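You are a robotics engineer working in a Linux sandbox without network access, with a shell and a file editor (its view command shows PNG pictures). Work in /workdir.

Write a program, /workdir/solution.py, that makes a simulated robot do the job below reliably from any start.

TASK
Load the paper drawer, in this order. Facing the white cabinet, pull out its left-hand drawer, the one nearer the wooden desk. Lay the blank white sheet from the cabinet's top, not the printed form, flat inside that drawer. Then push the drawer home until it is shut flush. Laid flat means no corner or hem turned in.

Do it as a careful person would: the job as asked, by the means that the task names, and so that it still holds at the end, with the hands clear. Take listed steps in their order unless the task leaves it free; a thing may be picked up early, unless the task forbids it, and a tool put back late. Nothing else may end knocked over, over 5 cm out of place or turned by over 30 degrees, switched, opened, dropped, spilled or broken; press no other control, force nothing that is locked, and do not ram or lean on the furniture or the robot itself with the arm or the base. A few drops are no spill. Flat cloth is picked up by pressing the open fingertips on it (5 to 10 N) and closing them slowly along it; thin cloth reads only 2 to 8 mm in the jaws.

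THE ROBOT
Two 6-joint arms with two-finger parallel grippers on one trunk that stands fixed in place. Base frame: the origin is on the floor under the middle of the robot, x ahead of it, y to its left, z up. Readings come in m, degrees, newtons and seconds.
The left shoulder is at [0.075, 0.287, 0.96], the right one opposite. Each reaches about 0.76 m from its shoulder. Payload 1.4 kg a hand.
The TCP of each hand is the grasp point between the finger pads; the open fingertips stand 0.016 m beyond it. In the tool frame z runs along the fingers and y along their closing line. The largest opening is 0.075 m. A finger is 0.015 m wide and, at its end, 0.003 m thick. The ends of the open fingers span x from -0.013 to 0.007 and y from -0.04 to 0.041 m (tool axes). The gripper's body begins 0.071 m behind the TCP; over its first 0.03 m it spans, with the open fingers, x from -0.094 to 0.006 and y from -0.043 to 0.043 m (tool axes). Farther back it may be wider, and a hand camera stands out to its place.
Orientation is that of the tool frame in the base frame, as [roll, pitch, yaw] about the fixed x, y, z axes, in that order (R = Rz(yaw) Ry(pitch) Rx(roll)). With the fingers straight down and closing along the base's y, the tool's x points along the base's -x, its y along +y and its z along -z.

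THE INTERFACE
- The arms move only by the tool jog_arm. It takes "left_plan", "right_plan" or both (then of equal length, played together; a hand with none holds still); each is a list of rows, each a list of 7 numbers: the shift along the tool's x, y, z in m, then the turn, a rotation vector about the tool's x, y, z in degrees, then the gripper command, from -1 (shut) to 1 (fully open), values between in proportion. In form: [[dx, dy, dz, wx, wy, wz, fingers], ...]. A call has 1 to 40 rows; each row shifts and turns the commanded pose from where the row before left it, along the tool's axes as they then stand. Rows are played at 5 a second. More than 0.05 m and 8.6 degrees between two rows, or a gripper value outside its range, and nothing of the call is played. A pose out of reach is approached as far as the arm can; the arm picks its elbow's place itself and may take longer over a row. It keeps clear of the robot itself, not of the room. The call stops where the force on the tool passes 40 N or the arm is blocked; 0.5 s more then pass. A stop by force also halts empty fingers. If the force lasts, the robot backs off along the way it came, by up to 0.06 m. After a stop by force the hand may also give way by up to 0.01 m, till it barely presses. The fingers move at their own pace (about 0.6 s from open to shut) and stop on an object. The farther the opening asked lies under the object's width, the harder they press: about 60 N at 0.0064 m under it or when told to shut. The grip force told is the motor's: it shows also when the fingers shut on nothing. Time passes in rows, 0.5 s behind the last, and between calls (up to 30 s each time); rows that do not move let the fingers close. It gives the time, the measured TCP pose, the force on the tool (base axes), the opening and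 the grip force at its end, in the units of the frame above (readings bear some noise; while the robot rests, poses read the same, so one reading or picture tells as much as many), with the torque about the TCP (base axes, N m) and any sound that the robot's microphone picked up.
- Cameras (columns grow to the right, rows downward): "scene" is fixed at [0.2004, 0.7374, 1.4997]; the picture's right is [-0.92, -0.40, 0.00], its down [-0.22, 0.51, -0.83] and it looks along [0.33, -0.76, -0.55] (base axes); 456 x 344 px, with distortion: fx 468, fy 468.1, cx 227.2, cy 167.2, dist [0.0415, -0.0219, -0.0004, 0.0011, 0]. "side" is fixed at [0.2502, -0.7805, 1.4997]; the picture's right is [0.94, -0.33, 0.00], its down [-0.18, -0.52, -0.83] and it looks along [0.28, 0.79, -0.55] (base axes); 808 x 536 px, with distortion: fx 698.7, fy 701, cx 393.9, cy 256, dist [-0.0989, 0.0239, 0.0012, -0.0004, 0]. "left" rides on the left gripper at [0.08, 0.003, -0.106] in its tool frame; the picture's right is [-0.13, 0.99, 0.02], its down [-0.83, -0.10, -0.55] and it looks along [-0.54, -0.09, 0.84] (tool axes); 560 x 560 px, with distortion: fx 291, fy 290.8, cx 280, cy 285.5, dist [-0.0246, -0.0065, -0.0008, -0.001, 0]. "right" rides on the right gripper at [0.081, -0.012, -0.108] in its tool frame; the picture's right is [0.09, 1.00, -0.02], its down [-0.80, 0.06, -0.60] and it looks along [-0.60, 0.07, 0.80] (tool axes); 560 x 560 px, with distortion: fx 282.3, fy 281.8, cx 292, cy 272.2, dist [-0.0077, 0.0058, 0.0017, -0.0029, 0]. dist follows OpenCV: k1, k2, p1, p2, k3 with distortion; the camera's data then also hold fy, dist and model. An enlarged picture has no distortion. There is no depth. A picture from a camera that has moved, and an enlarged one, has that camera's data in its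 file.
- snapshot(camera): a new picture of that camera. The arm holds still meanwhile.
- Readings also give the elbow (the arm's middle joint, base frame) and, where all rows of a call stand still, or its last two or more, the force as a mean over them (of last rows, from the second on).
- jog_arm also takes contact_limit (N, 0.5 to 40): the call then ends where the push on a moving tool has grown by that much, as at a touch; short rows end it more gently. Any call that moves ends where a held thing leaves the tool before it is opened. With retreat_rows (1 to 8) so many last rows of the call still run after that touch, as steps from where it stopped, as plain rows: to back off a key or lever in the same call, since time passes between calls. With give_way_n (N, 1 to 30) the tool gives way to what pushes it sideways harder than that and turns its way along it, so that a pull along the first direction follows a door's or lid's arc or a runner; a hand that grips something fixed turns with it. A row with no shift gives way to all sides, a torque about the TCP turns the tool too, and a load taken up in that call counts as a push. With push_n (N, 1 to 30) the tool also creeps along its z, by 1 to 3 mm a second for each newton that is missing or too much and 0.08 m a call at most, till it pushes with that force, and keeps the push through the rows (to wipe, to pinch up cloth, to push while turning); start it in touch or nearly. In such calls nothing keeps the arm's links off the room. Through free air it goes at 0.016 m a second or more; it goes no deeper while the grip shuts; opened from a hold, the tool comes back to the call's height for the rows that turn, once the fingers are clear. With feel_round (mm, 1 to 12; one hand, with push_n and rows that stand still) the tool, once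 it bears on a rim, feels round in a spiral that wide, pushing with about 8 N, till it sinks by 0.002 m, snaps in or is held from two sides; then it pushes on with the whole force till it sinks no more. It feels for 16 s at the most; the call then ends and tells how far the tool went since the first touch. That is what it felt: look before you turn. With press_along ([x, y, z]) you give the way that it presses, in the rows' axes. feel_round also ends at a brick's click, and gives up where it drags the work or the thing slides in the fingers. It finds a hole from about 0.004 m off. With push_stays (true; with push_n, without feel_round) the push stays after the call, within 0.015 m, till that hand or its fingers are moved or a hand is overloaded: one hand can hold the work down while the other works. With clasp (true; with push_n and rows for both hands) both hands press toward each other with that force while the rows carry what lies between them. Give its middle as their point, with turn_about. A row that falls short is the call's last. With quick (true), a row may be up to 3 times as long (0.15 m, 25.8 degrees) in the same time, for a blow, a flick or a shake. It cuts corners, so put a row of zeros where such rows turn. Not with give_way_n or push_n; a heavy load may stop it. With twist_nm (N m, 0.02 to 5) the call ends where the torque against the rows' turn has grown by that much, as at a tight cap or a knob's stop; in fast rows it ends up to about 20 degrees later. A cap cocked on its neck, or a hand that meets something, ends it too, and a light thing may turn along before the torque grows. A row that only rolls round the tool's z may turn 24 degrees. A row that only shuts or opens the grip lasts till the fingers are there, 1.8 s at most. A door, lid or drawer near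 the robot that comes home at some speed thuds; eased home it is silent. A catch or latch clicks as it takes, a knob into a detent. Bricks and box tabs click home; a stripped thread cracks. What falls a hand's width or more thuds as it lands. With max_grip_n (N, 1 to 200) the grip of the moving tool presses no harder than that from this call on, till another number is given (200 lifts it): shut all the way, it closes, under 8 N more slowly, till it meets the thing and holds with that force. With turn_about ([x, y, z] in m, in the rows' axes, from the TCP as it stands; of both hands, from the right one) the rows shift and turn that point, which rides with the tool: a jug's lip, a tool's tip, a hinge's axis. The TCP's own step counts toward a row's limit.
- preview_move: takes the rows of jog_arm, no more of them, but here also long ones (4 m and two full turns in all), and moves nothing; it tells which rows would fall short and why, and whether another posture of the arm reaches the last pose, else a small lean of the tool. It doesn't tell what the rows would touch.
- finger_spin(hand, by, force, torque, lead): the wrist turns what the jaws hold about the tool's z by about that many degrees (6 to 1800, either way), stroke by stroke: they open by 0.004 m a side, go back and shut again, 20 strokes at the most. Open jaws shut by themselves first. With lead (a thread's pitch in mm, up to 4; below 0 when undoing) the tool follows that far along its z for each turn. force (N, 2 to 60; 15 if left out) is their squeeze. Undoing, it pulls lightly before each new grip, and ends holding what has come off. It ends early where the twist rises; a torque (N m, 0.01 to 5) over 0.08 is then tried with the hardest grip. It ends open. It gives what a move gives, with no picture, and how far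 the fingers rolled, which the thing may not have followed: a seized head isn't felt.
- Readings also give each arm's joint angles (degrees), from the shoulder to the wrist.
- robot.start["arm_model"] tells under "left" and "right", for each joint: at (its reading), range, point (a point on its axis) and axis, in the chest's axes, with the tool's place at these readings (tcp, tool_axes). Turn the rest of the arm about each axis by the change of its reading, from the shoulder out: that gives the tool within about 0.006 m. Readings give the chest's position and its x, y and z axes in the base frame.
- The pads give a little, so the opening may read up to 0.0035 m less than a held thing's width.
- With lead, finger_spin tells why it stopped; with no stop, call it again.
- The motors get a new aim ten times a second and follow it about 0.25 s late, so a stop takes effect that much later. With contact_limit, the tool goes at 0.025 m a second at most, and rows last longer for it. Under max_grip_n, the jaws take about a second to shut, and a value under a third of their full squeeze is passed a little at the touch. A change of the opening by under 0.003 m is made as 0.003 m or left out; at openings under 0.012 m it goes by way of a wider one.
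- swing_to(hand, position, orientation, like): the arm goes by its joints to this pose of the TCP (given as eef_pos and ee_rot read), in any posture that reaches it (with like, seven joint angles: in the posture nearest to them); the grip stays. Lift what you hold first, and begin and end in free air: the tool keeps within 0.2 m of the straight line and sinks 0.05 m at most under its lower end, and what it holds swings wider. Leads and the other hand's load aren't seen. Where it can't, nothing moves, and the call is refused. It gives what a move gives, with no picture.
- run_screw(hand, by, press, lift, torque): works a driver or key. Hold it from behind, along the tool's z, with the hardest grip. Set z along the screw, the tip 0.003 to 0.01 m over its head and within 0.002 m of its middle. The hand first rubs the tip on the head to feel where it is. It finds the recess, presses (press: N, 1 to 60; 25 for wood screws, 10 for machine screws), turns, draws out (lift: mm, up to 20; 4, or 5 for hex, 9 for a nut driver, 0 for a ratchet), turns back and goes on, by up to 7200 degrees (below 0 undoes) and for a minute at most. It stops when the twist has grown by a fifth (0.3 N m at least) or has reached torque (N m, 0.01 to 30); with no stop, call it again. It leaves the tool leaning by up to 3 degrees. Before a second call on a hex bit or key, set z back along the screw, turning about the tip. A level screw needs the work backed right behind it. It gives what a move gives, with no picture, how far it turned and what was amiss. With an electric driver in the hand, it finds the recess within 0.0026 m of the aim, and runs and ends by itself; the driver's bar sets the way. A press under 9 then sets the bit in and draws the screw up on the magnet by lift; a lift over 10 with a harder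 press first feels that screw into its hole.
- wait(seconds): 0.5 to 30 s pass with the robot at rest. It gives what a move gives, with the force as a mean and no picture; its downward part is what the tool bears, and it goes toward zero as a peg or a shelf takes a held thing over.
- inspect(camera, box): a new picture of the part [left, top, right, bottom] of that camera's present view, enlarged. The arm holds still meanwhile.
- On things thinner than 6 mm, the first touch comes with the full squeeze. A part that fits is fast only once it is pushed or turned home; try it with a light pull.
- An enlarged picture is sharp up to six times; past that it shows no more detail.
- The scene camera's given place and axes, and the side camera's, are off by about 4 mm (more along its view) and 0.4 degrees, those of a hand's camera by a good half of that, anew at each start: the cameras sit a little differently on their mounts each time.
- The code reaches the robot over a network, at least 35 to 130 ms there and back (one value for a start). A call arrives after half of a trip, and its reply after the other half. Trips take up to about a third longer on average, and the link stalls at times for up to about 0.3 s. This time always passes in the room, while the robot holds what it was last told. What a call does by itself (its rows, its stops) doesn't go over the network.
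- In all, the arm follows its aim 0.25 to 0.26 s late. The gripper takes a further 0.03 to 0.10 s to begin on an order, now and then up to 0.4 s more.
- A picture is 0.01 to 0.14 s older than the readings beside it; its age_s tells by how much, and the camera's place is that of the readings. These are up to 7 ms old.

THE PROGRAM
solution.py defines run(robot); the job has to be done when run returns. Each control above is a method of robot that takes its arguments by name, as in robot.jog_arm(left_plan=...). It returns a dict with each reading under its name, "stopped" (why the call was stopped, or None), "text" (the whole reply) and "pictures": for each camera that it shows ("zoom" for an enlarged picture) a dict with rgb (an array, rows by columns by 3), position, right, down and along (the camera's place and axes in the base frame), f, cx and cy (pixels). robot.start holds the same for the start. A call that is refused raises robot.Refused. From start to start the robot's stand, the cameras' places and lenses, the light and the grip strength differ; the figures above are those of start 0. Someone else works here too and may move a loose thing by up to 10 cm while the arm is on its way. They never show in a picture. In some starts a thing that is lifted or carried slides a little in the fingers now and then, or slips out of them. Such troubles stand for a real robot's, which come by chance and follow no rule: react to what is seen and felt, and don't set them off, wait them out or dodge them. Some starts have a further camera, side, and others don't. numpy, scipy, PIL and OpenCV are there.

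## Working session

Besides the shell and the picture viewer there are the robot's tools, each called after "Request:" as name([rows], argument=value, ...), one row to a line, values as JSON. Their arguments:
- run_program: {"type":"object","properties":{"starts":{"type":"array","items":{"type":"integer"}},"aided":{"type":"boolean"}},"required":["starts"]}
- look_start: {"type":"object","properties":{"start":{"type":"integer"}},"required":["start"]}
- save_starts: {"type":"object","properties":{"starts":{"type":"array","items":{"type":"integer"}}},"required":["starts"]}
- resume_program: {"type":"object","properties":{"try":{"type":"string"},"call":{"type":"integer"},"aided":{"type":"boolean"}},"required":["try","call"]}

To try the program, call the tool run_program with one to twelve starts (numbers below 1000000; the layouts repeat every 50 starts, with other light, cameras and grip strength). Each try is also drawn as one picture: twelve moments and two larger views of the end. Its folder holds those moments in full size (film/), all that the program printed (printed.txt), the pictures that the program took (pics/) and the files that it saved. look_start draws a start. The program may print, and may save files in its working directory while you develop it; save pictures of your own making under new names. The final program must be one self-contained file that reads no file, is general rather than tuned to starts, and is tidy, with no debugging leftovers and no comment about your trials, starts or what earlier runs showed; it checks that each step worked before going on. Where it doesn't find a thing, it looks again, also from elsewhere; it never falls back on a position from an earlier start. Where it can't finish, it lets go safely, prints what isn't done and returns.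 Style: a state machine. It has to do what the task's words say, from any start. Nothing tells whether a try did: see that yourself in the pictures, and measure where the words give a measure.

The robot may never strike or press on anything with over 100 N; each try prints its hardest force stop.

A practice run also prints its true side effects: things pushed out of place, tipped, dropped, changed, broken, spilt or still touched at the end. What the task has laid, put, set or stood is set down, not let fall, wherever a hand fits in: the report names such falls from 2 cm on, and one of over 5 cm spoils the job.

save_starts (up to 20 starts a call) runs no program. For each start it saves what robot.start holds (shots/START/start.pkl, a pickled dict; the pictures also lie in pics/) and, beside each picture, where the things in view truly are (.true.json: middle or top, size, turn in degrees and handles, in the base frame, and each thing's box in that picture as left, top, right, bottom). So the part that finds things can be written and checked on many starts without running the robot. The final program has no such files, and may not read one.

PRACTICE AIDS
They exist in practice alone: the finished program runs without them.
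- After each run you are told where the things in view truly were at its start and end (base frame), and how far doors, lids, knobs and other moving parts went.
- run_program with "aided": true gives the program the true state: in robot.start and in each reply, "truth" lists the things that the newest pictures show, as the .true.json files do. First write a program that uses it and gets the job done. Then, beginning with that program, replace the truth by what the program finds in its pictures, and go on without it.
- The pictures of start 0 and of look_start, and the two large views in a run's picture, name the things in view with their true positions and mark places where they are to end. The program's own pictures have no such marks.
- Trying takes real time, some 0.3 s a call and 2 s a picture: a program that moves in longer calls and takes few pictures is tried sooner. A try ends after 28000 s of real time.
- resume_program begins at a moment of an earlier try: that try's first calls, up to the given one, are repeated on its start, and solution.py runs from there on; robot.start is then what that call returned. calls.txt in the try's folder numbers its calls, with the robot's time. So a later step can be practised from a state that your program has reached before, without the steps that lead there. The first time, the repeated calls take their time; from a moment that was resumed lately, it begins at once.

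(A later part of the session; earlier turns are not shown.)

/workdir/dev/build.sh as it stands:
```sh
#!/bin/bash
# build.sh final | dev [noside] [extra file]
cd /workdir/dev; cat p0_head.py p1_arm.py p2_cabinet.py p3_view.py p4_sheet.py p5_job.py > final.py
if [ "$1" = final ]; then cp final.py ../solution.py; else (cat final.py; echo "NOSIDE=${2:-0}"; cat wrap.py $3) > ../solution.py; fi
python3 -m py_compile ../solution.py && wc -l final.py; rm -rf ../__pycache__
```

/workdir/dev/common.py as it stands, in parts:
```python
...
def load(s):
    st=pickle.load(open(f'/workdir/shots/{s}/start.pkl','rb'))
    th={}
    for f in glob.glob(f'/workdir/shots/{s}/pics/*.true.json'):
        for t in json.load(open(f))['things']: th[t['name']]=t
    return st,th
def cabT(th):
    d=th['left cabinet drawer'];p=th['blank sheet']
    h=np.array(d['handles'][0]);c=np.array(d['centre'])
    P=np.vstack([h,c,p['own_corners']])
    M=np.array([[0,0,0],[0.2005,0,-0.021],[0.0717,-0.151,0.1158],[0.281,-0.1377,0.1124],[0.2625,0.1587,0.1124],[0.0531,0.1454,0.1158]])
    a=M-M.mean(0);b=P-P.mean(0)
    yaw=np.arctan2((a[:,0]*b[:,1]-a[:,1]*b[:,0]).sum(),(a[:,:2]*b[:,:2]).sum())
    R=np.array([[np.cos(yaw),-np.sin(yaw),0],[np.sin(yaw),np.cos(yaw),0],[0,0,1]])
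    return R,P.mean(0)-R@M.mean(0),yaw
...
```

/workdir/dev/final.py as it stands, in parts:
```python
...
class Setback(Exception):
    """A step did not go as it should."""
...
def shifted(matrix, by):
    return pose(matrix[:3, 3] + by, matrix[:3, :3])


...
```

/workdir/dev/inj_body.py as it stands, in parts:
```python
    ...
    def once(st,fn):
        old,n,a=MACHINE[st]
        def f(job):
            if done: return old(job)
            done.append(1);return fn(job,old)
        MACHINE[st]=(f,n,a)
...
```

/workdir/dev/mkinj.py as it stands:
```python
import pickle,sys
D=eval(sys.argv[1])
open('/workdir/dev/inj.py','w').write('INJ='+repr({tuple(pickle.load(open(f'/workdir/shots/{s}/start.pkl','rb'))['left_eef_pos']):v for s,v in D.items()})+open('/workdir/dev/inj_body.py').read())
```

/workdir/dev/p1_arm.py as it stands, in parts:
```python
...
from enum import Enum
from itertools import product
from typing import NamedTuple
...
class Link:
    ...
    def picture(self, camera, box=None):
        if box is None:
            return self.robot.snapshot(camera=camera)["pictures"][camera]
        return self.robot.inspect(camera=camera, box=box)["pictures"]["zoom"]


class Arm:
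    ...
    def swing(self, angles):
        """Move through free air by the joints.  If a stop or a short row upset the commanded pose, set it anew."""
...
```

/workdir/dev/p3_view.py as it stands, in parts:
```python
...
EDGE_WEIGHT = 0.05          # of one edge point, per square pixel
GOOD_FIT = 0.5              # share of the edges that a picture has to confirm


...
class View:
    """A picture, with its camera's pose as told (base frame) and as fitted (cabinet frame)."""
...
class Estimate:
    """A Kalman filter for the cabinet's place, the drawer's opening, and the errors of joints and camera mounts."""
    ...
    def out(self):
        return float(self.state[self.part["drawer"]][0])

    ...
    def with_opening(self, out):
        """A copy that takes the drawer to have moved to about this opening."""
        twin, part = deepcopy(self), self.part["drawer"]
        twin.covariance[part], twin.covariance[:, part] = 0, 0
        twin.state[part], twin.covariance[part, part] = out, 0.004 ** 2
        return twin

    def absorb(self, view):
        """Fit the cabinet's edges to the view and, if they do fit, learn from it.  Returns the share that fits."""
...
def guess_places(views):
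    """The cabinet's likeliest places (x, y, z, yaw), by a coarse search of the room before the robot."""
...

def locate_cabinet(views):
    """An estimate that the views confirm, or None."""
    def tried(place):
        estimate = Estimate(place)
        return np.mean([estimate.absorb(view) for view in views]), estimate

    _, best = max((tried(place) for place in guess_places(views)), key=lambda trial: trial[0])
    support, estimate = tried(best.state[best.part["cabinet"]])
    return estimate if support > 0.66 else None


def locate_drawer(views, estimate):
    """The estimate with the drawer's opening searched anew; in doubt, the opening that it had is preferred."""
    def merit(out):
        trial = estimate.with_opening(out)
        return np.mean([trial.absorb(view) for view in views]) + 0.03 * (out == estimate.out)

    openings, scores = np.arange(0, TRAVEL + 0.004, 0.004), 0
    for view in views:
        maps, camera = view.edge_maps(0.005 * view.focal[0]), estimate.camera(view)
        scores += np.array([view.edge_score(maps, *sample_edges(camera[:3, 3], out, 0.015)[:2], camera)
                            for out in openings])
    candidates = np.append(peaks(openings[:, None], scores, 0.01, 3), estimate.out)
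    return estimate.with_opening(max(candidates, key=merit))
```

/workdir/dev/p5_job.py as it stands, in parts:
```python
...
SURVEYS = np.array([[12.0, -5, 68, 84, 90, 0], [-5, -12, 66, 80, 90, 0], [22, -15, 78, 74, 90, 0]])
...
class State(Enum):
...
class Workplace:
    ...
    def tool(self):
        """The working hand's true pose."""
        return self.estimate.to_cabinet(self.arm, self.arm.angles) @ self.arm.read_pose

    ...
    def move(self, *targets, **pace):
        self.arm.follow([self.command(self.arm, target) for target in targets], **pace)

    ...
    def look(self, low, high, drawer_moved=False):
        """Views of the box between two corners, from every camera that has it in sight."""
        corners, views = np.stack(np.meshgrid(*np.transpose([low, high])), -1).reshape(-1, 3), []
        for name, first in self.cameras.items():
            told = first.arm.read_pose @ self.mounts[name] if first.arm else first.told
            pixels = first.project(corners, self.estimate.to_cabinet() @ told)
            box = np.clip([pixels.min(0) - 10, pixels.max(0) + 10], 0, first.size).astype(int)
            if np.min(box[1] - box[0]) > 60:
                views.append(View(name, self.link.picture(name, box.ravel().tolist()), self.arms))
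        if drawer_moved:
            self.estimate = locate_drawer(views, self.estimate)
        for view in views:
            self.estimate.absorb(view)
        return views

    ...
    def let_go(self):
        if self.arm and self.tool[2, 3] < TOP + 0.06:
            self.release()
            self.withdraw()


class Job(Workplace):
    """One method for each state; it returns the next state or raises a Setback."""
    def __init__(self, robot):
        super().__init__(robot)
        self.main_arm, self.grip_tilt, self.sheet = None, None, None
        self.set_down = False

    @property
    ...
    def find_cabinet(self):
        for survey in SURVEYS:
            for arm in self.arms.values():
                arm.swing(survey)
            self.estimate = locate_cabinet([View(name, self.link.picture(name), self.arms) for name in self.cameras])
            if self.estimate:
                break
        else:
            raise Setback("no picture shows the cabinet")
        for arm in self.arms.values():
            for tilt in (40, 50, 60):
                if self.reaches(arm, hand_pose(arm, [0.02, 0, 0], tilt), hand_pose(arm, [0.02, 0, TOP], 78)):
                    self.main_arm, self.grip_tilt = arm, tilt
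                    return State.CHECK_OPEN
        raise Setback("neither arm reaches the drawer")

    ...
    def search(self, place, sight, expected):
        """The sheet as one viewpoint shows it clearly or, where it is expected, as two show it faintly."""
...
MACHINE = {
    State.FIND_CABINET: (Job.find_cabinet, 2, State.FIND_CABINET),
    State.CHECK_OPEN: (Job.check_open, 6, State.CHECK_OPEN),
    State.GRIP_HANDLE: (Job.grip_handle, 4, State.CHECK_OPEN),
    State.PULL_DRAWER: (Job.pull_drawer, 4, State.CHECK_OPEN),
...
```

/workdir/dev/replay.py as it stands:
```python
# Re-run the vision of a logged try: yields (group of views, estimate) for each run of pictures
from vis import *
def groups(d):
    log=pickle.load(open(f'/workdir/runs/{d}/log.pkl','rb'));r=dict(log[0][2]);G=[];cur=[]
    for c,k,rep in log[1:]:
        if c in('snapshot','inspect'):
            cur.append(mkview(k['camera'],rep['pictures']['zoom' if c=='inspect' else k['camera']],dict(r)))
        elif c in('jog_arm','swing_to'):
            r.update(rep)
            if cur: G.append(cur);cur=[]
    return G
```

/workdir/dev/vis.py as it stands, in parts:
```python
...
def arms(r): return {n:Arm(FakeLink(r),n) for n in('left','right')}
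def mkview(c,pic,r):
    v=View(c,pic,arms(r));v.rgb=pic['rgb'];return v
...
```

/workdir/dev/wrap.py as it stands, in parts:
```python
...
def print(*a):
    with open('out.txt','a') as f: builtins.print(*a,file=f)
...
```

Request:
run_program(starts=[572,503,588,519,522,599,568,558])

```text
start 572: the program ran to its end; ended at 177 s after 91 calls; force stops 0; side effects: none; picture: runs/026_start572/film.png
truly, at the start (base frame, m): left cabinet drawer middle [0.723, 0.041, 0.732], slid to 0.0 (shut 0.0, open 0.33); blank sheet middle [0.689, 0.044, 0.866], its own corners [[0.598, -0.114, 0.869], [0.807, -0.094, 0.866], [0.779, 0.201, 0.866], [0.57, 0.181, 0.869]], 100% lying open
truly, at the end (base frame, m): left cabinet drawer middle [0.723, 0.041, 0.732], slid to 0.0 (shut 0.0, open 0.33); blank sheet middle [0.778, 0.048, 0.695], its own corners [[0.681, -0.106, 0.698], [0.891, -0.095, 0.695], [0.875, 0.202, 0.695], [0.666, 0.191, 0.698]], 100% lying open
truly, parts that move: left cabinet drawer slides from 0 (shut) to 330 (open) mm: 0 at the start, 0 to 255.3 on the way, 0 at the end; left cabinet door turns from 0 (shut) to 100 (open) degrees: 0 at the start, 0 to 0 on the way, 0 at the end

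start 503: the program ran to its end; ended at 166 s after 84 calls; force stops 0; side effects: none; picture: runs/026_start503/film.png
truly, at the start (base frame, m): left cabinet drawer middle [0.724, -0.037, 0.729], slid to 0.0 (shut 0.0, open 0.33); blank sheet middle [0.691, -0.03, 0.862], its own corners [[0.581, -0.175, 0.866], [0.791, -0.182, 0.862], [0.8, 0.115, 0.862], [0.591, 0.122, 0.866]], 100% lying open
truly, at the end (base frame, m): left cabinet drawer middle [0.724, -0.037, 0.729], slid to 0.0 (shut 0.0, open 0.33); blank sheet middle [0.782, -0.04, 0.691], its own corners [[0.667, -0.181, 0.695], [0.876, -0.196, 0.691], [0.897, 0.101, 0.691], [0.688, 0.115, 0.695]], 100% lying open
truly, parts that move: left cabinet drawer slides from 0 (shut) to 330 (open) mm: 0 at the start, 0 to 261.1 on the way, 0 at the end; left cabinet door turns from 0 (shut) to 100 (open) degrees: 0 at the start, 0 to 0 on the way, 0 at the end

start 588: the program ran to its end; ended at 169 s after 80 calls; force stops 0; side effects: none; picture: runs/026_start588/film.png
truly, at the start (base frame, m): left cabinet drawer middle [0.739, 0.048, 0.718], slid to 0.0 (shut 0.0, open 0.33); blank sheet middle [0.705, 0.051, 0.852], its own corners [[0.616, -0.108, 0.855], [0.825, -0.086, 0.852], [0.794, 0.209, 0.852], [0.585, 0.187, 0.855]], 100% lying open
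truly, at the end (base frame, m): left cabinet drawer middle [0.739, 0.048, 0.718], slid to 0.0 (shut 0.0, open 0.33); blank sheet middle [0.796, 0.052, 0.681], its own corners [[0.7, -0.102, 0.684], [0.909, -0.09, 0.681], [0.892, 0.206, 0.681], [0.683, 0.195, 0.684]], 100% lying open
truly, parts that move: left cabinet drawer slides from 0 (shut) to 330 (open) mm: 0 at the start, 0 to 284.9 on the way, 0 at the end; left cabinet door turns from 0 (shut) to 100 (open) degrees: 0 at the start, 0 to 0 on the way, 0 at the end

start 519: the program ran to its end; ended at 176 s after 83 calls; force stops 0; side effects: none; picture: runs/026_start519/film.png
truly, at the start (base frame, m): left cabinet drawer middle [0.718, 0.011, 0.714], slid to 0.0 (shut 0.0, open 0.33); blank sheet middle [0.684, 0.013, 0.848], its own corners [[0.597, -0.146, 0.851], [0.805, -0.122, 0.848], [0.772, 0.173, 0.848], [0.563, 0.149, 0.851]], 100% lying open
truly, at the end (base frame, m): left cabinet drawer middle [0.718, 0.011, 0.714], slid to 0.0 (shut 0.0, open 0.33); blank sheet middle [0.779, 0.014, 0.677], its own corners [[0.683, -0.14, 0.68], [0.893, -0.127, 0.677], [0.874, 0.169, 0.677], [0.665, 0.156, 0.68]], 100% lying open
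truly, parts that move: left cabinet drawer slides from 0 (shut) to 330 (open) mm: 0 at the start, 0 to 254.6 on the way, 0 at the end; left cabinet door turns from 0 (shut) to 100 (open) degrees: 0 at the start, 0 to 0 on the way, 0 at the end

start 522: the program ran to its end; ended at 180 s after 86 calls; force stops 0; side effects: none; picture: runs/026_start522/film.png
truly, at the start (base frame, m): left cabinet drawer middle [0.723, 0.041, 0.732], slid to 0.0 (shut 0.0, open 0.33); blank sheet middle [0.689, 0.043, 0.866], its own corners [[0.598, -0.114, 0.869], [0.807, -0.095, 0.866], [0.779, 0.201, 0.866], [0.57, 0.181, 0.869]], 100% lying open
truly, at the end (base frame, m): left cabinet drawer middle [0.723, 0.041, 0.732], slid to -0.0 (shut 0.0, open 0.33); blank sheet middle [0.779, 0.048, 0.695], its own corners [[0.685, -0.107, 0.698], [0.894, -0.092, 0.695], [0.874, 0.204, 0.695], [0.664, 0.189, 0.698]], 100% lying open
truly, parts that move: left cabinet drawer slides from 0 (shut) to 330 (open) mm: 0 at the start, 0 to 255.4 on the way, -0 at the end; left cabinet door turns from 0 (shut) to 100 (open) degrees: 0 at the start, 0 to 0 on the way, 0 at the end

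start 599: the program ran to its end; ended at 167 s after 80 calls; force stops 0; side effects: none; picture: runs/026_start599/film.png
truly, at the start (base frame, m): left cabinet drawer middle [0.747, 0.004, 0.732], slid to 0.0 (shut 0.0, open 0.33); blank sheet middle [0.714, 0.009, 0.866], its own corners [[0.617, -0.145, 0.869], [0.826, -0.134, 0.866], [0.811, 0.162, 0.866], [0.601, 0.151, 0.869]], 100% lying open
truly, at the end (base frame, m): left cabinet drawer middle [0.747, 0.004, 0.732], slid to -0.0 (shut 0.0, open 0.33); blank sheet middle [0.807, 0.005, 0.695], its own corners [[0.702, -0.143, 0.698], [0.912, -0.143, 0.695], [0.912, 0.154, 0.695], [0.702, 0.154, 0.698]], 100% lying open
truly, parts that move: left cabinet drawer slides from 0 (shut) to 330 (open) mm: 0 at the start, 0 to 286 on the way, -0 at the end; left cabinet door turns from 0 (shut) to 100 (open) degrees: 0 at the start, 0 to 0 on the way, 0 at the end

start 568: the program ran to its end; ended at 165 s after 85 calls; force stops 0; side effects: none; picture: runs/026_start568/film.png
truly, at the start (base frame, m): left cabinet drawer middle [0.719, 0.027, 0.72], slid to 0.0 (shut 0.0, open 0.33); blank sheet middle [0.685, 0.033, 0.854], its own corners [[0.58, -0.115, 0.857], [0.789, -0.117, 0.854], [0.791, 0.18, 0.854], [0.581, 0.182, 0.857]], 100% lying open
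truly, at the end (base frame, m): left cabinet drawer middle [0.719, 0.027, 0.72], slid to -0.0 (shut 0.0, open 0.33); blank sheet middle [0.774, 0.026, 0.683], its own corners [[0.661, -0.115, 0.686], [0.87, -0.128, 0.683], [0.888, 0.168, 0.683], [0.679, 0.181, 0.686]], 100% lying open
truly, parts that move: left cabinet drawer slides from 0 (shut) to 330 (open) mm: 0 at the start, 0 to 260.9 on the way, -0 at the end; left cabinet door turns from 0 (shut) to 100 (open) degrees: 0 at the start, 0 to 0 on the way, 0 at the end

start 558: the program ran to its end; ended at 176 s after 82 calls; force stops 0; side effects: none; picture: runs/026_start558/film.png
truly, at the start (base frame, m): left cabinet drawer middle [0.728, -0.238, 0.718], slid to 0.0 (shut 0.0, open 0.33); blank sheet middle [0.704, -0.213, 0.852], its own corners [[0.532, -0.272, 0.855], [0.702, -0.395, 0.852], [0.877, -0.155, 0.852], [0.707, -0.031, 0.855]], 100% lying open
truly, at the end (base frame, m): left cabinet drawer middle [0.728, -0.238, 0.718], slid to 0.0 (shut 0.0, open 0.33); blank sheet middle [0.779, -0.271, 0.681], its own corners [[0.604, -0.321, 0.684], [0.767, -0.452, 0.681], [0.954, -0.221, 0.681], [0.79, -0.089, 0.684]], 100% lying open
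truly, parts that move: left cabinet drawer slides from 0 (shut) to 330 (open) mm: 0 at the start, 0 to 286 on the way, 0 at the end; left cabinet door turns from 0 (shut) to 100 (open) degrees: 0 at the start, 0 to 0 on the way, 0 at the end
```

```bash
cd /workdir/dev && python3 summ.py
```

```text
503 CoGPofSfNLlHs srv 0.83 out 0.2633 0.0004 sc 0.98 0.96 1.03 0.85 1.25 F G8 P17 S6 L4 H12 Done: th cpu 56
519 CoGPofSfNLlHs srv 0.83 out 0.2557 0.0005 sc 1.03 0.50 1.17 0.91 1.19 F G7 P19 S5 L5 H11 Done: th cpu 62
522 CoGPofSfNLlHs srv 0.77 out 0.2567 0.0003 sc 0.70 0.81 0.66 0.82 0.78 1.04 F G5 P16 S7 L6 H11 Done: th cpu 66
558 CoGPofSfNLlHs srv 0.85 out 0.2870 -0.0016 sc 1.37 1.10 1.49 1.34 1.34 F G9 P20 S5 L5 H22 Done: th cpu 58
568 CoGPofSfNLlHs srv 0.82 out 0.2631 0.0005 sc 1.11 0.95 1.21 0.99 1.30 F G7 P23 S4 L6 H10 Done: th cpu 57
572 CoGPofSfNLlHs srv 0.79 out 0.2570 -0.0004 sc 0.49 0.62 0.45 0.64 0.77 0.64 1.09 F G5 P18 S6 L5 H12 Done: th cpu 60
588 CoGPofSfNLlHs srv 0.90 out 0.2881 0.0004 sc 0.79 0.70 1.01 0.83 1.35 F G5 P21 S8 L7 H14 Done: th cpu 58
599 CoGPofSfNLlHs srv 0.82 out 0.2869 0.0005 sc 1.14 1.18 1.20 1.08 1.20 F G7 P24 S5 L6 H13 Done: th cpu 57
```

```bash
cd /workdir/dev && python3 - <<'EOF'
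from common import *
A=[];now=set();sz=set()
for s in os.listdir('/workdir/shots'):
    st,th=load(s);c=np.array(th['blank sheet']['own_corners']);d=th['left cabinet drawer']
    A.append([np.linalg.norm(c[0]-c[1]),np.linalg.norm(c[1]-c[2]),np.linalg.norm(np.subtract(d['centre'],d['handles'][0])),*d['handles'][0]]);now.add(d['now']);sz.add(tuple(d.get('size',())))
print(np.min(A,0).round(4),np.max(A,0).round(4),now,list(sz)[:4])
def sub(f,a,b):
    s=open(f).read();assert s.count(a)==1,(f,a,s.count(a));open(f,'w').write(s.replace(a,b))
sub('p5_job.py','''        if drawer_moved:
            self.estimate = locate''','''        if not views:
            raise Setback("no camera has it in sight")
        if drawer_moved:
            self.estimate = locate''')
sub('inj_body.py',"    once(*{","""    def ajar(job,old):
        x=job.tool.copy()
        for d in np.arange(.02,.3,.01):
            job.move(shifted(x,[-d,0,0]),step=.012)
            if job.tool[0,3]<-arg: break
        job.let_go();job.estimate=None;job.arm=None;return State.FIND_CABINET
    once(*{'ajar':(State.PULL_DRAWER,ajar),""")
EOF
python3 mkinj.py "{41:('ajar',.03),43:('ajar',.07),8:('ajar',.045),47:('ajar',.12)}" && ./build.sh dev 1 inj.py
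```

```text
[ 0.209   0.2962  0.2011  0.499  -0.13    0.734 ] [0.2107 0.2978 0.2026 0.611  0.05   0.753 ] {0.0} [()]
1069 final.py
```

Request:
run_program(starts=[41,43,8,47], aided=true)

```text
start 41: the program ran to its end; ended at 210 s after 103 calls; force stops 0; side effects: none; picture: runs/027_start41/film.png
truly, at the start (base frame, m): left cabinet drawer middle [0.721, -0.006, 0.716], slid to 0.0 (shut 0.0, open 0.33); blank sheet middle [0.687, -0.002, 0.85], its own corners [[0.588, -0.154, 0.853], [0.798, -0.146, 0.85], [0.786, 0.151, 0.85], [0.577, 0.143, 0.853]], 100% lying open
truly, at the end (base frame, m): left cabinet drawer middle [0.721, -0.006, 0.716], slid to -0.0 (shut 0.0, open 0.33); blank sheet middle [0.78, -0.006, 0.679], its own corners [[0.675, -0.154, 0.682], [0.884, -0.155, 0.679], [0.886, 0.142, 0.679], [0.676, 0.143, 0.683]], 100% lying open
truly, parts that move: left cabinet drawer slides from 0 (shut) to 330 (open) mm: 0 at the start, 0 to 253.2 on the way, -0 at the end; left cabinet door turns from 0 (shut) to 100 (open) degrees: 0 at the start, 0 to 0 on the way, 0 at the end

start 43: the program ran to its end; ended at 220 s after 108 calls; force stops 0; side effects: none; picture: runs/027_start43/film.png
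truly, at the start (base frame, m): left cabinet drawer middle [0.728, 0.03, 0.714], slid to 0.0 (shut 0.0, open 0.33); blank sheet middle [0.695, 0.033, 0.847], its own corners [[0.6, -0.122, 0.851], [0.809, -0.108, 0.847], [0.789, 0.189, 0.847], [0.58, 0.175, 0.851]], 100% lying open
truly, at the end (base frame, m): left cabinet drawer middle [0.728, 0.03, 0.714], slid to -0.0 (shut 0.0, open 0.33); blank sheet middle [0.787, 0.031, 0.676], its own corners [[0.687, -0.12, 0.68], [0.896, -0.114, 0.676], [0.887, 0.183, 0.676], [0.678, 0.177, 0.68]], 100% lying open
truly, parts that move: left cabinet drawer slides from 0 (shut) to 330 (open) mm: 0 at the start, 0 to 277.6 on the way, -0 at the end; left cabinet door turns from 0 (shut) to 100 (open) degrees: 0 at the start, 0 to 0 on the way, 0 at the end

start 8: the program ran to its end; ended at 231 s after 101 calls; force stops 0; side effects: none; picture: runs/027_start8/film.png
truly, at the start (base frame, m): left cabinet drawer middle [0.728, -0.238, 0.718], slid to 0.0 (shut 0.0, open 0.33); blank sheet middle [0.704, -0.213, 0.852], its own corners [[0.532, -0.272, 0.855], [0.702, -0.395, 0.852], [0.877, -0.155, 0.852], [0.707, -0.031, 0.855]], 100% lying open; right cabinet drawer middle [0.441, -0.585, 0.718], slid to 0.0 (shut 0.0, open 0.33)
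truly, at the end (base frame, m): left cabinet drawer middle [0.728, -0.238, 0.718], slid to 0.0 (shut 0.0, open 0.33); blank sheet middle [0.778, -0.271, 0.681], its own corners [[0.603, -0.321, 0.685], [0.766, -0.453, 0.681], [0.953, -0.221, 0.681], [0.789, -0.09, 0.685]], 100% lying open
truly, parts that move: left cabinet drawer slides from 0 (shut) to 330 (open) mm: 0 at the start, 0 to 283.1 on the way, 0 at the end; right cabinet drawer slides from 0 (shut) to 330 (open) mm: 0 at the start, 0 to 0 on the way, 0 at the end; left cabinet door turns from 0 (shut) to 100 (open) degrees: 0 at the start, 0 to 0 on the way, 0 at the end

start 47: the program ran to its end; ended at 158 s after 79 calls; force stops 0; side effects: none; picture: runs/027_start47/film.png
truly, at the start (base frame, m): left cabinet drawer middle [0.733, 0.017, 0.723], slid to 0.0 (shut 0.0, open 0.33); blank sheet middle [0.699, 0.02, 0.857], its own corners [[0.605, -0.135, 0.86], [0.815, -0.121, 0.856], [0.794, 0.176, 0.856], [0.584, 0.161, 0.86]], 100% lying open
truly, at the end (base frame, m): left cabinet drawer middle [0.616, 0.016, 0.723], slid to 0.1169 (shut 0.0, open 0.33); blank sheet middle [0.699, 0.02, 0.857], its own corners [[0.605, -0.135, 0.86], [0.815, -0.121, 0.856], [0.794, 0.176, 0.856], [0.584, 0.161, 0.86]], 100% lying open; left cabinet drawer compartment top [0.675, 0.016, 0.685], turned -90.0 degrees
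truly, parts that move: left cabinet drawer slides from 0 (shut) to 330 (open) mm: 0 at the start, 0 to 122.6 on the way, 116.9 at the end; left cabinet door turns from 0 (shut) to 100 (open) degrees: 0 at the start, 0 to 0 on the way, 0 at the end
```

```bash
cd /workdir/dev && python3 summ.py; for d in ../runs/027_*; do awk '/FIND_CABINET/{n++} n==2' $d/out.txt | grep -m2 "look\|TRUE" | sed 's/\[\[.*\]\]//'; done
```

```text
8 CoGCoGPofSfNLlHs srv 0.74 out 0.2843 0.0012 sc 1.05 0.86 1.18 0.98 1.21 F G23 P17 S6 L6 H15 Done: th cpu 79
41 CoGCoGPofSfNLlHs srv 0.74 out 0.2542 0.0000 sc 1.00 1.04 1.27 1.12 1.20 F G20 P12 S9 L6 H10 Done: th cpu 76
43 CoGCoGPofSfNLlHs srv 0.78 out 0.2775 0.0001 sc 1.20 1.15 1.28 1.23 1.22 F G25 P12 S6 L5 H12 Done: th cpu 81
47 CoGCoGoGoGo srv 0.73 out 0.1247 0.1190 sc F G15 Not done cpu 69
       Could not grip the drawer's handle: the fingers missed the bar.
       Could not grip the drawer's handle: the fingers missed the bar.
       Could not grip the drawer's handle: the fingers missed the bar.
   look right 0.86 left 0.81 scene 0.85 out 0.0302
   TRUE  1.0 0.0293
   look right 0.90 left 0.75 scene 0.73 out 0.0740
   TRUE  1.0 0.0726
   look right 0.79 left 0.59 scene 0.71 out 0.1247
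   TRUE  1.0 0.1221
   look right 0.81 left 0.77 scene 0.82 out 0.0516
   TRUE  1.0 0.0657
```

```bash
cd /workdir/dev && cut -c1-130 ../runs/027_start47/out.txt | sed 's/\[\[.*\]\]//' | awk '/FIND_CABINET/{n++} n==1&&/place|survey/ || n==2' | head -26; echo;  cut -c1-230 ../runs/027_start8/out.txt | sed 's/\[\[.*\]\]//' | awk '/FIND_CABINET/{n++} n==1&&/place|survey/ || n==2' | head -18;  cut -c1-230 ../runs/027_start43/out.txt | sed 's/\[\[.*\]\]//' | awk '/FIND_CABINET/{n++} n==1&&/place|survey/ || n==2' | head -16
```

```text
   survey right 0.89 left 0.89 scene 0.59
   place [0.536 0.017 0.74  0.001] left 40
FIND_CABINET
   survey right 0.79 left 0.71 scene 0.51
   place [0.527 0.015 0.737 0.01 ] left 40
CHECK_OPEN
   76.1 r [-0.191 -0.357  0.355] tilt 36 q [ -8. -19.  99.  63.  80. -44.] F [1. 1. 3.] 0.0  
   80.1 l [-0.132  0.03   0.264] tilt 25 q [ 48.  24.  76.  68. 109. -42.] F [ 1. -1.  2.] 0.0278  
   look right 0.79 left 0.59 scene 0.71 out 0.1247
GRIP_HANDLE
   91.3 l [-0.182 -0.001  0.174] tilt 28 q [ 57.  25.  95.  48. 113. -34.] F [ 1. -1.  3.] 0.0318  
   94.1 l [-0.148 -0.002  0.05 ] tilt 28 q [ 54.  41. 101.  25. 113. -37.] F [-0. -0.  1.] 0.0318  
   96.7 l [-0.128  0.001 -0.005] tilt 27 q [ 51.  51.  97.  19. 112. -40.] F [-3.  2.  0.] 0.0317  
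   TRUE  1.0 0.1221
   98.2 l [-0.127 -0.001 -0.004] tilt 27 q [ 51.  51.  97.  19. 112. -40.] F [-3.  0.  1.] 0.0  
Could not grip the drawer's handle: the fingers missed the bar.
   99.0 l [-0.128 -0.001 -0.004] tilt 28 q [ 51.  51.  97.  18. 112. -40.] F [ 0. -0. -0.] 0.0  
   101.8 l [-0.128  0.001  0.183] tilt 27 q [ 51.  32.  83.  53. 112. -40.] F [-3.  4. -2.] 0.0  
CHECK_OPEN
   103.3 l [-0.132  0.029  0.253] tilt 25 q [ 49.  25.  75.  67. 110. -42.] F [ 0. -1. -1.] 0.0  
   look right 0.80 left 0.60 scene 0.71 out 0.1240
GRIP_HANDLE
   113.1 l [-0.183 -0.003  0.174] tilt 27 q [ 58.  25.  94.  49. 113. -34.] F [ 0. -0.  1.] 0.032  
   115.8 l [-0.147 -0.003  0.049] tilt 28 q [ 54.  41. 100.  25. 113. -38.] F [-3.  1.  4.] 0.032  
   118.2 l [-0.129  0.     0.01 ] tilt 28 q [ 52.  49.  97.  21. 113. -40.] F [-8.  5.  9.] 0.0318  
   TRUE  1.0 0.1186

   survey right 0.74 left 0.93 scene 0.70
   place [ 0.571 -0.112  0.738 -0.69 ] left 40
FIND_CABINET
   survey right 0.70 left 0.77 scene 0.61
   place [ 0.57  -0.112  0.738 -0.687] left 40
CHECK_OPEN
   73.5 r [-0.028 -0.325  0.359] tilt 38 q [ -8. -20. 100.  62.  80. -45.] F [1. 2. 2.] 0.0  
   77.3 l [-0.133  0.032  0.262] tilt 25 q [ 40.  35.  58.  58.  91. -86.] F [-7.  0. -3.] 0.0282  
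   look right 0.81 left 0.77 scene 0.82 out 0.0516
GRIP_HANDLE
   89.6 l [-0.13   0.002  0.163] tilt 34 q [ 45.  31.  92.  19.  93. -83.] F [ 2.  0. -0.] 0.0322  
   92.5 l [-0.081  0.     0.042] tilt 35 q [ 45.  52.  85.   4.  93. -83.] F [-5.  1.  1.] 0.0322  
   95.1 l [-0.049 -0.     0.   ] tilt 36 q [ 44.  64.  74.   3.  93. -83.] F [-6. -0.  3.] 0.0322  
   96.7 l [-0.05  -0.    -0.002] tilt 35 q [ 44.  64.  74.   3.  93. -83.] F [-4.  0.  3.] 0.0088  
PULL_DRAWER
   98.1 l [-0.067 -0.002 -0.001] tilt 36 q [ 45.  60.  81.  -2.  92. -83.] F [15. -2. -7.] 0.0088  
   TRUE  1.0 0.0657
   TRUE  1.0 0.0658
   survey right 0.94 left 0.85 scene 0.66
   place [0.534 0.027 0.731 0.008] left 40
FIND_CABINET
   survey right 0.83 left 0.70 scene 0.69
   place [0.535 0.027 0.733 0.009] left 40
CHECK_OPEN
   73.2 r [-0.189 -0.366  0.371] tilt 40 q [ -7. -20. 100.  62.  81. -44.] F [3. 1. 2.] 0.0  
   77.1 l [-0.129  0.033  0.265] tilt 25 q [ 46.  23.  78.  65. 108. -49.] F [-0. -0.  3.] 0.0279  
   look right 0.90 left 0.75 scene 0.73 out 0.0740
GRIP_HANDLE
   88.7 l [-0.143  0.002  0.176] tilt 33 q [ 52.  26.  96.  40. 116. -46.] F [1. 0. 2.] 0.0318  
   91.4 l [-0.103  0.003  0.046] tilt 33 q [ 48.  45.  98.  18. 115. -50.] F [-2.  3.  1.] 0.0318  
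   93.9 l [-0.075  0.005 -0.001] tilt 33 q [ 45.  55.  93.  13. 114. -52.] F [-3.  4.  2.] 0.0318  
   95.4 l [-0.069  0.003  0.002] tilt 34 q [ 45.  55.  93.  11. 114. -53.] F [-1.  1.  2.] 0.0098  
   TRUE  1.0 0.0726
PULL_DRAWER
```

```bash
cd /workdir/dev && python3 - <<'EOF'
def sub(f,a,b):
    s=open(f).read();assert s.count(a)==1,(f,a,s.count(a));open(f,'w').write(s.replace(a,b))
f='p3_view.py'
s=open(f).read()
a=s.index('def locate_cabinet(views):');b=s.index('def locate_drawer(')
s=s[:a]+s[b:]+'''

def locate_cabinet(views):
    """An estimate that the views confirm, or None."""
    def tried(place, out):
        estimate = Estimate(place).with_opening(out)
        return np.mean([estimate.absorb(view) for view in views]), estimate

    _, best = max((tried(place, 0) for place in guess_places(views)), key=lambda trial: trial[0])
    support, estimate = tried(best.state[best.part["cabinet"]], locate_drawer(views, best).out)
    return estimate if support > CONFIRMED else None
'''
s=s.replace('''GOOD_FIT = 0.5              # share of the edges that a picture has to confirm
''','''GOOD_FIT = 0.5              # share of the edges that have to fit in a picture, to learn from it
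CONFIRMED = 0.66            # and in all pictures, to take the cabinet as found
''')
open(f,'w').write(s)
f='p5_job.py'
sub(f,'''        for survey in SURVEYS:
            for arm in self.arms.values():
                arm.swing(survey)
            self.estimate = locate_cabinet([View(name, self.link.picture(name), self.arms) for name in self.cameras])
            if self.estimate:
                break
        else:
            raise Setback("no picture shows the cabinet")
''','''        """Survey the room with all cameras, each time from another posture, and choose the arm for the work."""
        self.arm, survey = None, next(self.surveys)
        for arm in self.arms.values():
            arm.swing(survey)
        self.estimate = locate_cabinet([View(name, self.link.picture(name), self.arms) for name in self.cameras])
        if self.estimate is None:
            raise Setback("no picture shows it")
''')
sub(f,'''        self.set_down = False
''','''        self.surveys, self.set_down = cycle(SURVEYS), False
''')
sub(f,"(Job.find_cabinet, 2, State.FIND_CABINET)","(Job.find_cabinet, 7, State.FIND_CABINET)")
sub(f,"(Job.grip_handle, 4, State.CHECK_OPEN)","(Job.grip_handle, 4, State.FIND_CABINET)")
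sub('p1_arm.py','import product','import cycle, product')
EOF
python3 mkinj.py "{48:('ajar',.17),8:('ajar',.10),47:('ajar',.12)}" && ./build.sh dev 1 inj.py
cat > t23.py <<'EOF'
from replay import *
import re
from multiprocessing import Pool
def one(d):
    log=pickle.load(open(f'/workdir/runs/{d}/log.pkl','rb'));r=dict(log[0][2]);V=[]
    for c,k,rep in log[1:8]:
        if c=='snapshot': V.append(mkview(k['camera'],rep['pictures'][k['camera']],dict(r)))
        elif c=='jog_arm': r.update(rep)
    E=locate_cabinet(V);old=np.array(re.search(r'place \[(.*?)\]',open(f'/workdir/runs/{d}/out.txt').read())[1].split(),float)
    return '%s:%s'%(d[9:],'None' if E is None else '%.0f/%.0f'%(1e3*E.out,1e3*np.abs(E.state[:3]-old[:3]).max()))
cv2.setNumThreads(1)
D=[x.split('/')[-1] for n in('016','018','026') for x in glob.glob(f'/workdir/runs/{n}*')]
with Pool(2) as p: print(*p.map(one,D))
EOF
OMP_NUM_THREADS=1 timeout 570 python3 t23.py
```

```text
1069 final.py
3:0/0 8:-1/0 6:-0/0 14:0/0 16:-0/0 45:-0/1 31:-0/0 38:0/0 42:0/1 35:0/0 46:0/0 19:0/1 58:-0/0 15:-1/0 66:0/0 22:0/0 21:-0/0 59:-1/0 24:-0/0 23:0/0 82:0/0 20:-1/0 599:0/0 503:1/1 558:-1/0 568:0/0 522:0/0 588:0/0 519:0/0 572:-1/0
```

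Request:
run_program(starts=[48,8,47], aided=true)

```text
start 48: the program ran to its end; ended at 246 s after 111 calls; force stops 0; side effects: none; picture: runs/028_start48/film.png
truly, at the start (base frame, m): left cabinet drawer middle [0.746, -0.012, 0.726], slid to 0.0 (shut 0.0, open 0.33); blank sheet middle [0.713, -0.008, 0.859], its own corners [[0.614, -0.16, 0.863], [0.823, -0.152, 0.859], [0.812, 0.145, 0.859], [0.602, 0.137, 0.863]], 100% lying open
truly, at the end (base frame, m): left cabinet drawer middle [0.746, -0.012, 0.726], slid to -0.0 (shut 0.0, open 0.33); blank sheet middle [0.802, -0.011, 0.688], its own corners [[0.698, -0.16, 0.692], [0.908, -0.159, 0.688], [0.907, 0.138, 0.688], [0.697, 0.137, 0.692]], 100% lying open
truly, parts that move: left cabinet drawer slides from 0 (shut) to 330 (open) mm: 0 at the start, 0 to 287.4 on the way, -0 at the end; left cabinet door turns from 0 (shut) to 100 (open) degrees: 0 at the start, 0 to 0 on the way, 0 at the end

start 8: the program ran to its end; ended at 249 s after 106 calls; force stops 0; side effects: none; picture: runs/028_start8/film.png
truly, at the start (base frame, m): left cabinet drawer middle [0.728, -0.238, 0.718], slid to 0.0 (shut 0.0, open 0.33); blank sheet middle [0.704, -0.213, 0.852], its own corners [[0.532, -0.272, 0.855], [0.702, -0.395, 0.852], [0.877, -0.155, 0.852], [0.707, -0.031, 0.855]], 100% lying open; right cabinet drawer middle [0.441, -0.585, 0.718], slid to 0.0 (shut 0.0, open 0.33)
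truly, at the end (base frame, m): left cabinet drawer middle [0.728, -0.238, 0.718], slid to 0.0 (shut 0.0, open 0.33); blank sheet middle [0.772, -0.268, 0.682], its own corners [[0.598, -0.32, 0.688], [0.762, -0.45, 0.681], [0.946, -0.217, 0.681], [0.782, -0.087, 0.692]], 100% lying open; left cabinet drawer compartment top [0.774, -0.275, 0.681], turned -130.0 degrees
truly, parts that move: left cabinet drawer slides from 0 (shut) to 330 (open) mm: 0 at the start, 0 to 278.3 on the way, 0 at the end; right cabinet drawer slides from 0 (shut) to 330 (open) mm: 0 at the start, 0 to 0 on the way, 0 at the end; left cabinet door turns from 0 (shut) to 100 (open) degrees: 0 at the start, 0 to 0 on the way, 0 at the end

start 47: the program ran to its end; ended at 243 s after 119 calls; force stops 0; side effects: none; picture: runs/028_start47/film.png
truly, at the start (base frame, m): left cabinet drawer middle [0.733, 0.017, 0.723], slid to 0.0 (shut 0.0, open 0.33); blank sheet middle [0.699, 0.02, 0.857], its own corners [[0.605, -0.135, 0.86], [0.815, -0.121, 0.856], [0.794, 0.176, 0.856], [0.584, 0.161, 0.86]], 100% lying open
truly, at the end (base frame, m): left cabinet drawer middle [0.733, 0.017, 0.723], slid to 0.0 (shut 0.0, open 0.33); blank sheet middle [0.792, 0.015, 0.686], its own corners [[0.691, -0.136, 0.689], [0.901, -0.131, 0.685], [0.894, 0.165, 0.685], [0.684, 0.161, 0.689]], 100% lying open; left cabinet drawer compartment top [0.792, 0.017, 0.685], turned -90.0 degrees
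truly, parts that move: left cabinet drawer slides from 0 (shut) to 330 (open) mm: 0 at the start, 0 to 283.9 on the way, 0 at the end; left cabinet door turns from 0 (shut) to 100 (open) degrees: 0 at the start, 0 to 0 on the way, 0 at the end
```

```bash
cd /workdir/dev && python3 summ.py; sed -n '/^class Job/,$p' final.py
```

```text
8 CoGCoGPofSfNLlHs srv 0.82 out 0.2802 0.0014 sc 1.09 0.88 1.15 0.96 1.09 F G26 P14 S8 L7 H22 Done: th cpu 92
47 CoGCoGPofSfNLlHs srv 0.80 out 0.2697 -0.0002 sc 0.89 1.04 0.96 1.17 1.18 F G14 P10 S7 L8 H15 Done: th cpu 91
48 CoGCoGPofSfNLlHs srv 0.89 out 0.2882 0.0008 sc 1.44 1.36 1.48 1.36 1.18 F G22 P14 S9 L7 H14 Done: th cpu 99
class Job(Workplace):
    """One method for each state; it returns the next state or raises a Setback."""

    def __init__(self, robot):
        super().__init__(robot)
        self.main_arm, self.grip_tilt, self.sheet = None, None, None
        self.surveys, self.set_down = cycle(SURVEYS), False

    @property
    def other_arm(self):
        return next(arm for arm in self.arms.values() if arm is not self.main_arm)

    def find_cabinet(self):
        """Survey the room with all cameras, each time from another posture, and choose the arm for the work."""
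        self.arm, survey = None, next(self.surveys)
        for arm in self.arms.values():
            arm.swing(survey)
        self.estimate = locate_cabinet([View(name, self.link.picture(name), self.arms) for name in self.cameras])
        if self.estimate is None:
            raise Setback("no picture shows it")
        for arm in self.arms.values():
            for tilt in (40, 50, 60):
                if self.reaches(arm, hand_pose(arm, [0.02, 0, 0], tilt), hand_pose(arm, [0.02, 0, TOP], 78)):
                    self.main_arm, self.grip_tilt = arm, tilt
                    return State.CHECK_OPEN
        raise Setback("neither arm reaches the drawer")

    def look_at_drawer(self, drawer_moved=False):
        return self.look([-max(self.estimate.out, TRAVEL * drawer_moved), -LEFT, TRAY_FLOOR], [0.1, LEFT, TOP],
                         drawer_moved)

    def check_open(self):
        self.use(self.main_arm)
        self.hover([-0.13, 0.03 * self.arm.side, 0.26], 25)
        self.look_at_drawer(drawer_moved=True)
        return State.FIND_SHEET if self.estimate.out > OPEN_ENOUGH else State.GRIP_HANDLE

    def grip_handle(self):
        arm, out = self.arm, self.estimate.out
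        tilt = np.interp(out, [0, 0.25], [self.grip_tilt, 15])
        arm.opening = 0.032
        self.hover([-out - 0.11 * np.tan(np.radians(tilt)), 0, 0.17], tilt)
        self.glance()
        bar = np.array([-self.estimate.out, 0, 0])
        before = hand_pose(arm, bar, tilt, beyond=0.05)
        self.move(before, step=0.02, rest=1)
        self.glance()
        self.move(hand_pose(arm, bar - [0, 0, 0.003], tilt, beyond=-0.003), step=0.012, rest=1)
        arm.set_opening(0)
        if not BAR_HELD < arm.width < 0.016:
            raise Setback("the fingers missed the bar")
        return State.PULL_DRAWER

    def pull_drawer(self):
        """Pull in stages, aiming ahead by what the soft arm trails, and right the hand to keep clear of the trunk."""
        arm, bar, first_tilt = self.arm, self.tool[:3, 3], tilt_of(self.tool)
        room = (arm.read_pose[0, 3] - NEAREST) / self.estimate.to_cabinet()[0, 0]
        end = max(-WIDE_OPEN, bar[0] - room)
        last_tilt = 19 + first_tilt - tilt_of(arm.read_pose)

        def ahead_of(x):
            aim = self.estimate.to_cabinet(arm, arm.angles) @ arm.aim
            lag = np.clip(self.tool[0, 3] - aim[0, 3], 0, 0.09)
            tilt_lag = np.clip(tilt_of(self.tool) - tilt_of(aim), 0, 22)
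            return hand_pose(arm, [x - lag, *bar[1:]], np.interp(x, [end, bar[0]], [last_tilt, first_tilt]) - tilt_lag)

        for _ in range(12):
            x = self.tool[0, 3]
            stride = min(x - end, 0.08 if x < bar[0] - 0.015 else 0.03)
            targets = (ahead_of(x - share * stride) for share in (1, 0.6, 0.3) if share * stride > 0.008)
            target = next((target for target in targets if arm.can_follow([self.command(arm, target)])), None)
            if target is None:
                break
            self.move(target, step=0.012)
            if arm.width < BAR_HELD:
                raise Setback("the bar slipped from the fingers")
            if -x > OPEN_ENOUGH and self.tool[0, 3] > x - 0.006:
                break
        self.release()
        self.estimate = self.estimate.with_opening(-self.tool[0, 3])
        self.withdraw()
        return State.CHECK_OPEN

    def viewpoints(self, place):
        """Take a hand's camera to one viewpoint after another."""
        self.use(self.main_arm)
        self.overlook(place)
        yield
        self.hover([-0.13, 0.03 * self.arm.side, 0.26], 25)
        yield
        self.use(self.other_arm)
        self.overlook(place)
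        yield

    def search(self, place, sight, expected):
        """The sheet as one viewpoint shows it clearly or, where it is expected, as two show it faintly."""
        sightings = []
        for _ in self.viewpoints(place):
            sheet = sight()
            if sheet.score > SURE or expected and any(map(sheet.lies_like, sightings)):
                return sheet
            if sheet.score > FAINT:
                sightings.append(sheet)
        raise Setback("no picture shows that")

    def sight_on_top(self):
        return sheet_on_top(self.look([-0.08, -0.3, TOP], [0.42, LEFT + 0.03, TOP]), self.estimate.out)

    def sight_in_drawer(self):
        return sheet_in_drawer(self.look_at_drawer(), self.estimate.out)

    def find_sheet(self):
        self.sheet = self.search([0.1, 0, TOP], self.sight_on_top, expected=not self.set_down)
        overhang = EDGE - self.sheet.at(-SHEET_DEPTH / 2)[0]
        ready = abs(overhang - OVERHANG) < 0.014 and abs(self.sheet.centre[1]) < 0.025
        return State.PINCH_SHEET if ready else State.SLIDE_SHEET

    def check_unmoved(self):
        seen = self.sight_on_top()
        if seen.score > SURE and not seen.lies_like(self.sheet):
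            raise Setback("the sheet has moved")

    def drag(self, start, end, tilt, yaw=0.0):
        """Press the shut fingertips lightly on the sheet, take it along, and lift them off."""
        def tips(place, height):
            return hand_pose(self.arm, place + [0, 0, height], tilt, yaw, FINGERTIP)

        self.move(tips(start, 0.02), tips(start, -PRESS), step=0.012, rest=1)
        self.move(tips(end, -PRESS), step=0.008)
        self.move(tips(end, TOP + 0.07 - end[2]), step=0.015)

    def slide_sheet(self):
        """Drag the sheet by a point ahead of its middle: a little ahead, or as far as the arms' reach demands."""
        way = [EDGE - OVERHANG + SHEET_DEPTH / 2, 0, self.sheet.centre[2]] - self.sheet.centre
        for lead, arm in product((0.025, 0.055, 0.08), (self.main_arm, self.other_arm)):
            start = self.sheet.centre + lead * way / np.linalg.norm(way)
            yaw = self.bearing(arm, start)
            if self.reaches(arm, hand_pose(arm, start, 55, yaw, FINGERTIP - 0.005)):
                break
        else:
            raise Setback("neither arm reaches the sheet")
        self.use(arm)
        arm.opening = 0
        self.hover(hand_pose(arm, start + [0, 0, 0.08], 55, yaw, FINGERTIP)[:3, 3], 57, yaw)
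        self.check_unmoved()
        self.drag(start, np.maximum(start + way, [EDGE + 0.025, -1, -1]), 55, yaw)
        return State.FIND_SHEET

    def pinch_sheet(self):
        self.use(self.main_arm)
        arm, sheet, edge = self.arm, self.sheet, -SHEET_DEPTH / 2
        arm.opening = 0.045
        self.hover(sheet.at(edge - 0.055, 0, 0.07), 72, sheet.yaw)
        grip = hand_pose(arm, sheet.at(edge + PINCH_DEPTH, 0, 0.003), 78, sheet.yaw)
        self.move(hand_pose(arm, sheet.at(edge - 0.035), 78, sheet.yaw), grip, step=0.012, rest=1)
        self.settle(grip)
        self.check_unmoved()
        arm.set_opening(0)
        self.check_hold()
        return State.LAY_SHEET

    def check_hold(self):
        if self.arm.width < SHEET_HELD:
            raise Setback("the sheet is not in the fingers")

    def lay_sheet(self):
        """Draw the sheet off the top till its far edge hangs in the drawer, then lower the near edge."""
        arm, x, low = self.arm, LAY_AT - self.estimate.out, TRAY_FLOOR + FINGERTIP + 0.016

        def path(*stations):
            return [hand_pose(arm, np.array([ahead, 0, height]), tilt) for ahead, height, tilt in stations]

        self.move(*path((-0.04, 0.135, 76), (-0.12, 0.145, 68), (-0.175, 0.15, 55)), step=0.01, rest=2)
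        self.check_hold()
        self.move(*path((x - 0.03, 0.1, 45), (x - 0.01, 0.03, 28), (x, low, 19)), step=0.008, turn_step=4, rest=1)
        self.set_down = arm.width > SHEET_HELD
        arm.set_opening(0.02)
        self.move(*path((x - 0.04, low - 0.007, 2)), step=0.006, turn_step=3, rest=1)
        self.move(*path((x - 0.04, 0.03, 8), (x - 0.03, 0.18, 22)), step=0.02)
        return State.CHECK_LAID

    def check_laid(self):
        """The sheet's outline has to show on the drawer's floor, at its full size and clear of the walls."""
        self.sheet = self.search([-0.05, 0, TOP], self.sight_in_drawer, expected=self.set_down)
        x, y, _ = self.sheet.corners().T
        gap = min(x.min() + self.estimate.out - TRAY_FRONT, TRAY_SIDE - np.abs(y).max())
        return State.PUSH_DRAWER if gap > 0.003 else State.CENTRE_SHEET

    def centre_sheet(self):
        self.use(self.main_arm)
        self.arm.opening = 0
        way = [TRAY_FRONT + SHEET_DEPTH / 2 + 0.045 - self.estimate.out, 0, self.sheet.centre[2]] - self.sheet.centre
        start = np.minimum(self.sheet.centre, [EDGE - 0.05, 1, 1])
        self.hover([*start[:2], TOP + 0.07], 12)
        self.drag(start, start + way, 12)
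        return State.CHECK_LAID

    def push_drawer(self):
        """Push the front above the handle with the shut fingertips, and ease it home till its catch has taken."""
        self.use(self.main_arm)
        arm, clicks = self.arm, self.link.clicks
        yaw = self.bearing(arm, np.zeros(3)) / 2

        def tips(x):
            tilt, share = np.interp(x, [-0.24, -0.11, 0], [18, 55, 70]), np.interp(x, [-0.24, -0.11], [0, 1])
            return hand_pose(arm, np.array([x, 0, PUSH_HEIGHT]), tilt, share * yaw, FINGERTIP)

        arm.opening = 0
        start, aim = FACE - self.estimate.out - 0.03, FACE - 0.015
        self.hover([*tips(start)[:2, 3], 0.17], tilt_of(tips(start)))
        self.move(tips(start), step=0.02, rest=1)
        if self.tool[2, 3] > tips(start)[2, 3] + 0.015:
            raise Setback("the fingers did not get down before its front")
        self.move(*map(tips, np.linspace(start, aim, 9)), step=0.012)
        while aim < FACE + 0.08 and arm.force < HARDEST_PUSH - 5:
            before = self.tool[0, 3]
            aim += min(0.005, (HARDEST_PUSH - arm.force) / STIFFNESS)
            self.move(tips(aim), step=0.003, rest=1)
            if self.link.clicks > clicks and (self.tool[0, 3] < before + 0.002 or arm.force > 15):
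                self.estimate = self.estimate.with_opening(0)
                break
        self.move(tips(-0.03), step=0.015)
        return State.CHECK_SHUT

    def check_shut(self):
        self.hover([-0.09, 0, 0.195], self.grip_tilt)
        self.look_at_drawer(drawer_moved=True)
        return State.DONE if self.estimate.out < FLUSH else State.PUSH_DRAWER


# For each state: what is done in it, how often at most, and where a setback leads.
MACHINE = {
    State.FIND_CABINET: (Job.find_cabinet, 7, State.FIND_CABINET),
    State.CHECK_OPEN: (Job.check_open, 6, State.CHECK_OPEN),
    State.GRIP_HANDLE: (Job.grip_handle, 4, State.FIND_CABINET),
    State.PULL_DRAWER: (Job.pull_drawer, 4, State.CHECK_OPEN),
    State.FIND_SHEET: (Job.find_sheet, 14, State.CHECK_LAID),
    State.SLIDE_SHEET: (Job.slide_sheet, 8, State.FIND_SHEET),
    State.PINCH_SHEET: (Job.pinch_sheet, 5, State.FIND_SHEET),
    State.LAY_SHEET: (Job.lay_sheet, 4, State.CHECK_LAID),
    State.CHECK_LAID: (Job.check_laid, 5, State.FIND_SHEET),
    State.CENTRE_SHEET: (Job.centre_sheet, 3, State.CHECK_LAID),
    State.PUSH_DRAWER: (Job.push_drawer, 3, State.CHECK_SHUT),
    State.CHECK_SHUT: (Job.check_shut, 4, State.CHECK_SHUT),
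}


def run(robot):
    job, state, visits = Job(robot), State.FIND_CABINET, Counter()
    while state is not State.DONE and visits[state] < MACHINE[state][1]:
        step, _, after_setback = MACHINE[state]
        visits[state] += 1
        try:
            state = step(job)
        except (Setback, robot.Refused) as trouble:
            print(f"Could not {state.value}: {trouble}.")
            state = after_setback
            with suppress(Setback, robot.Refused):
                job.let_go()
    with suppress(Setback, robot.Refused):
        job.let_go()
        job.use(None)
    if state is State.DONE:
        print("Done: the blank sheet lies flat in the left drawer, and the drawer is shut.")
    else:
        print(f"Not done: could not {state.value}, nor do what comes after it.")
```

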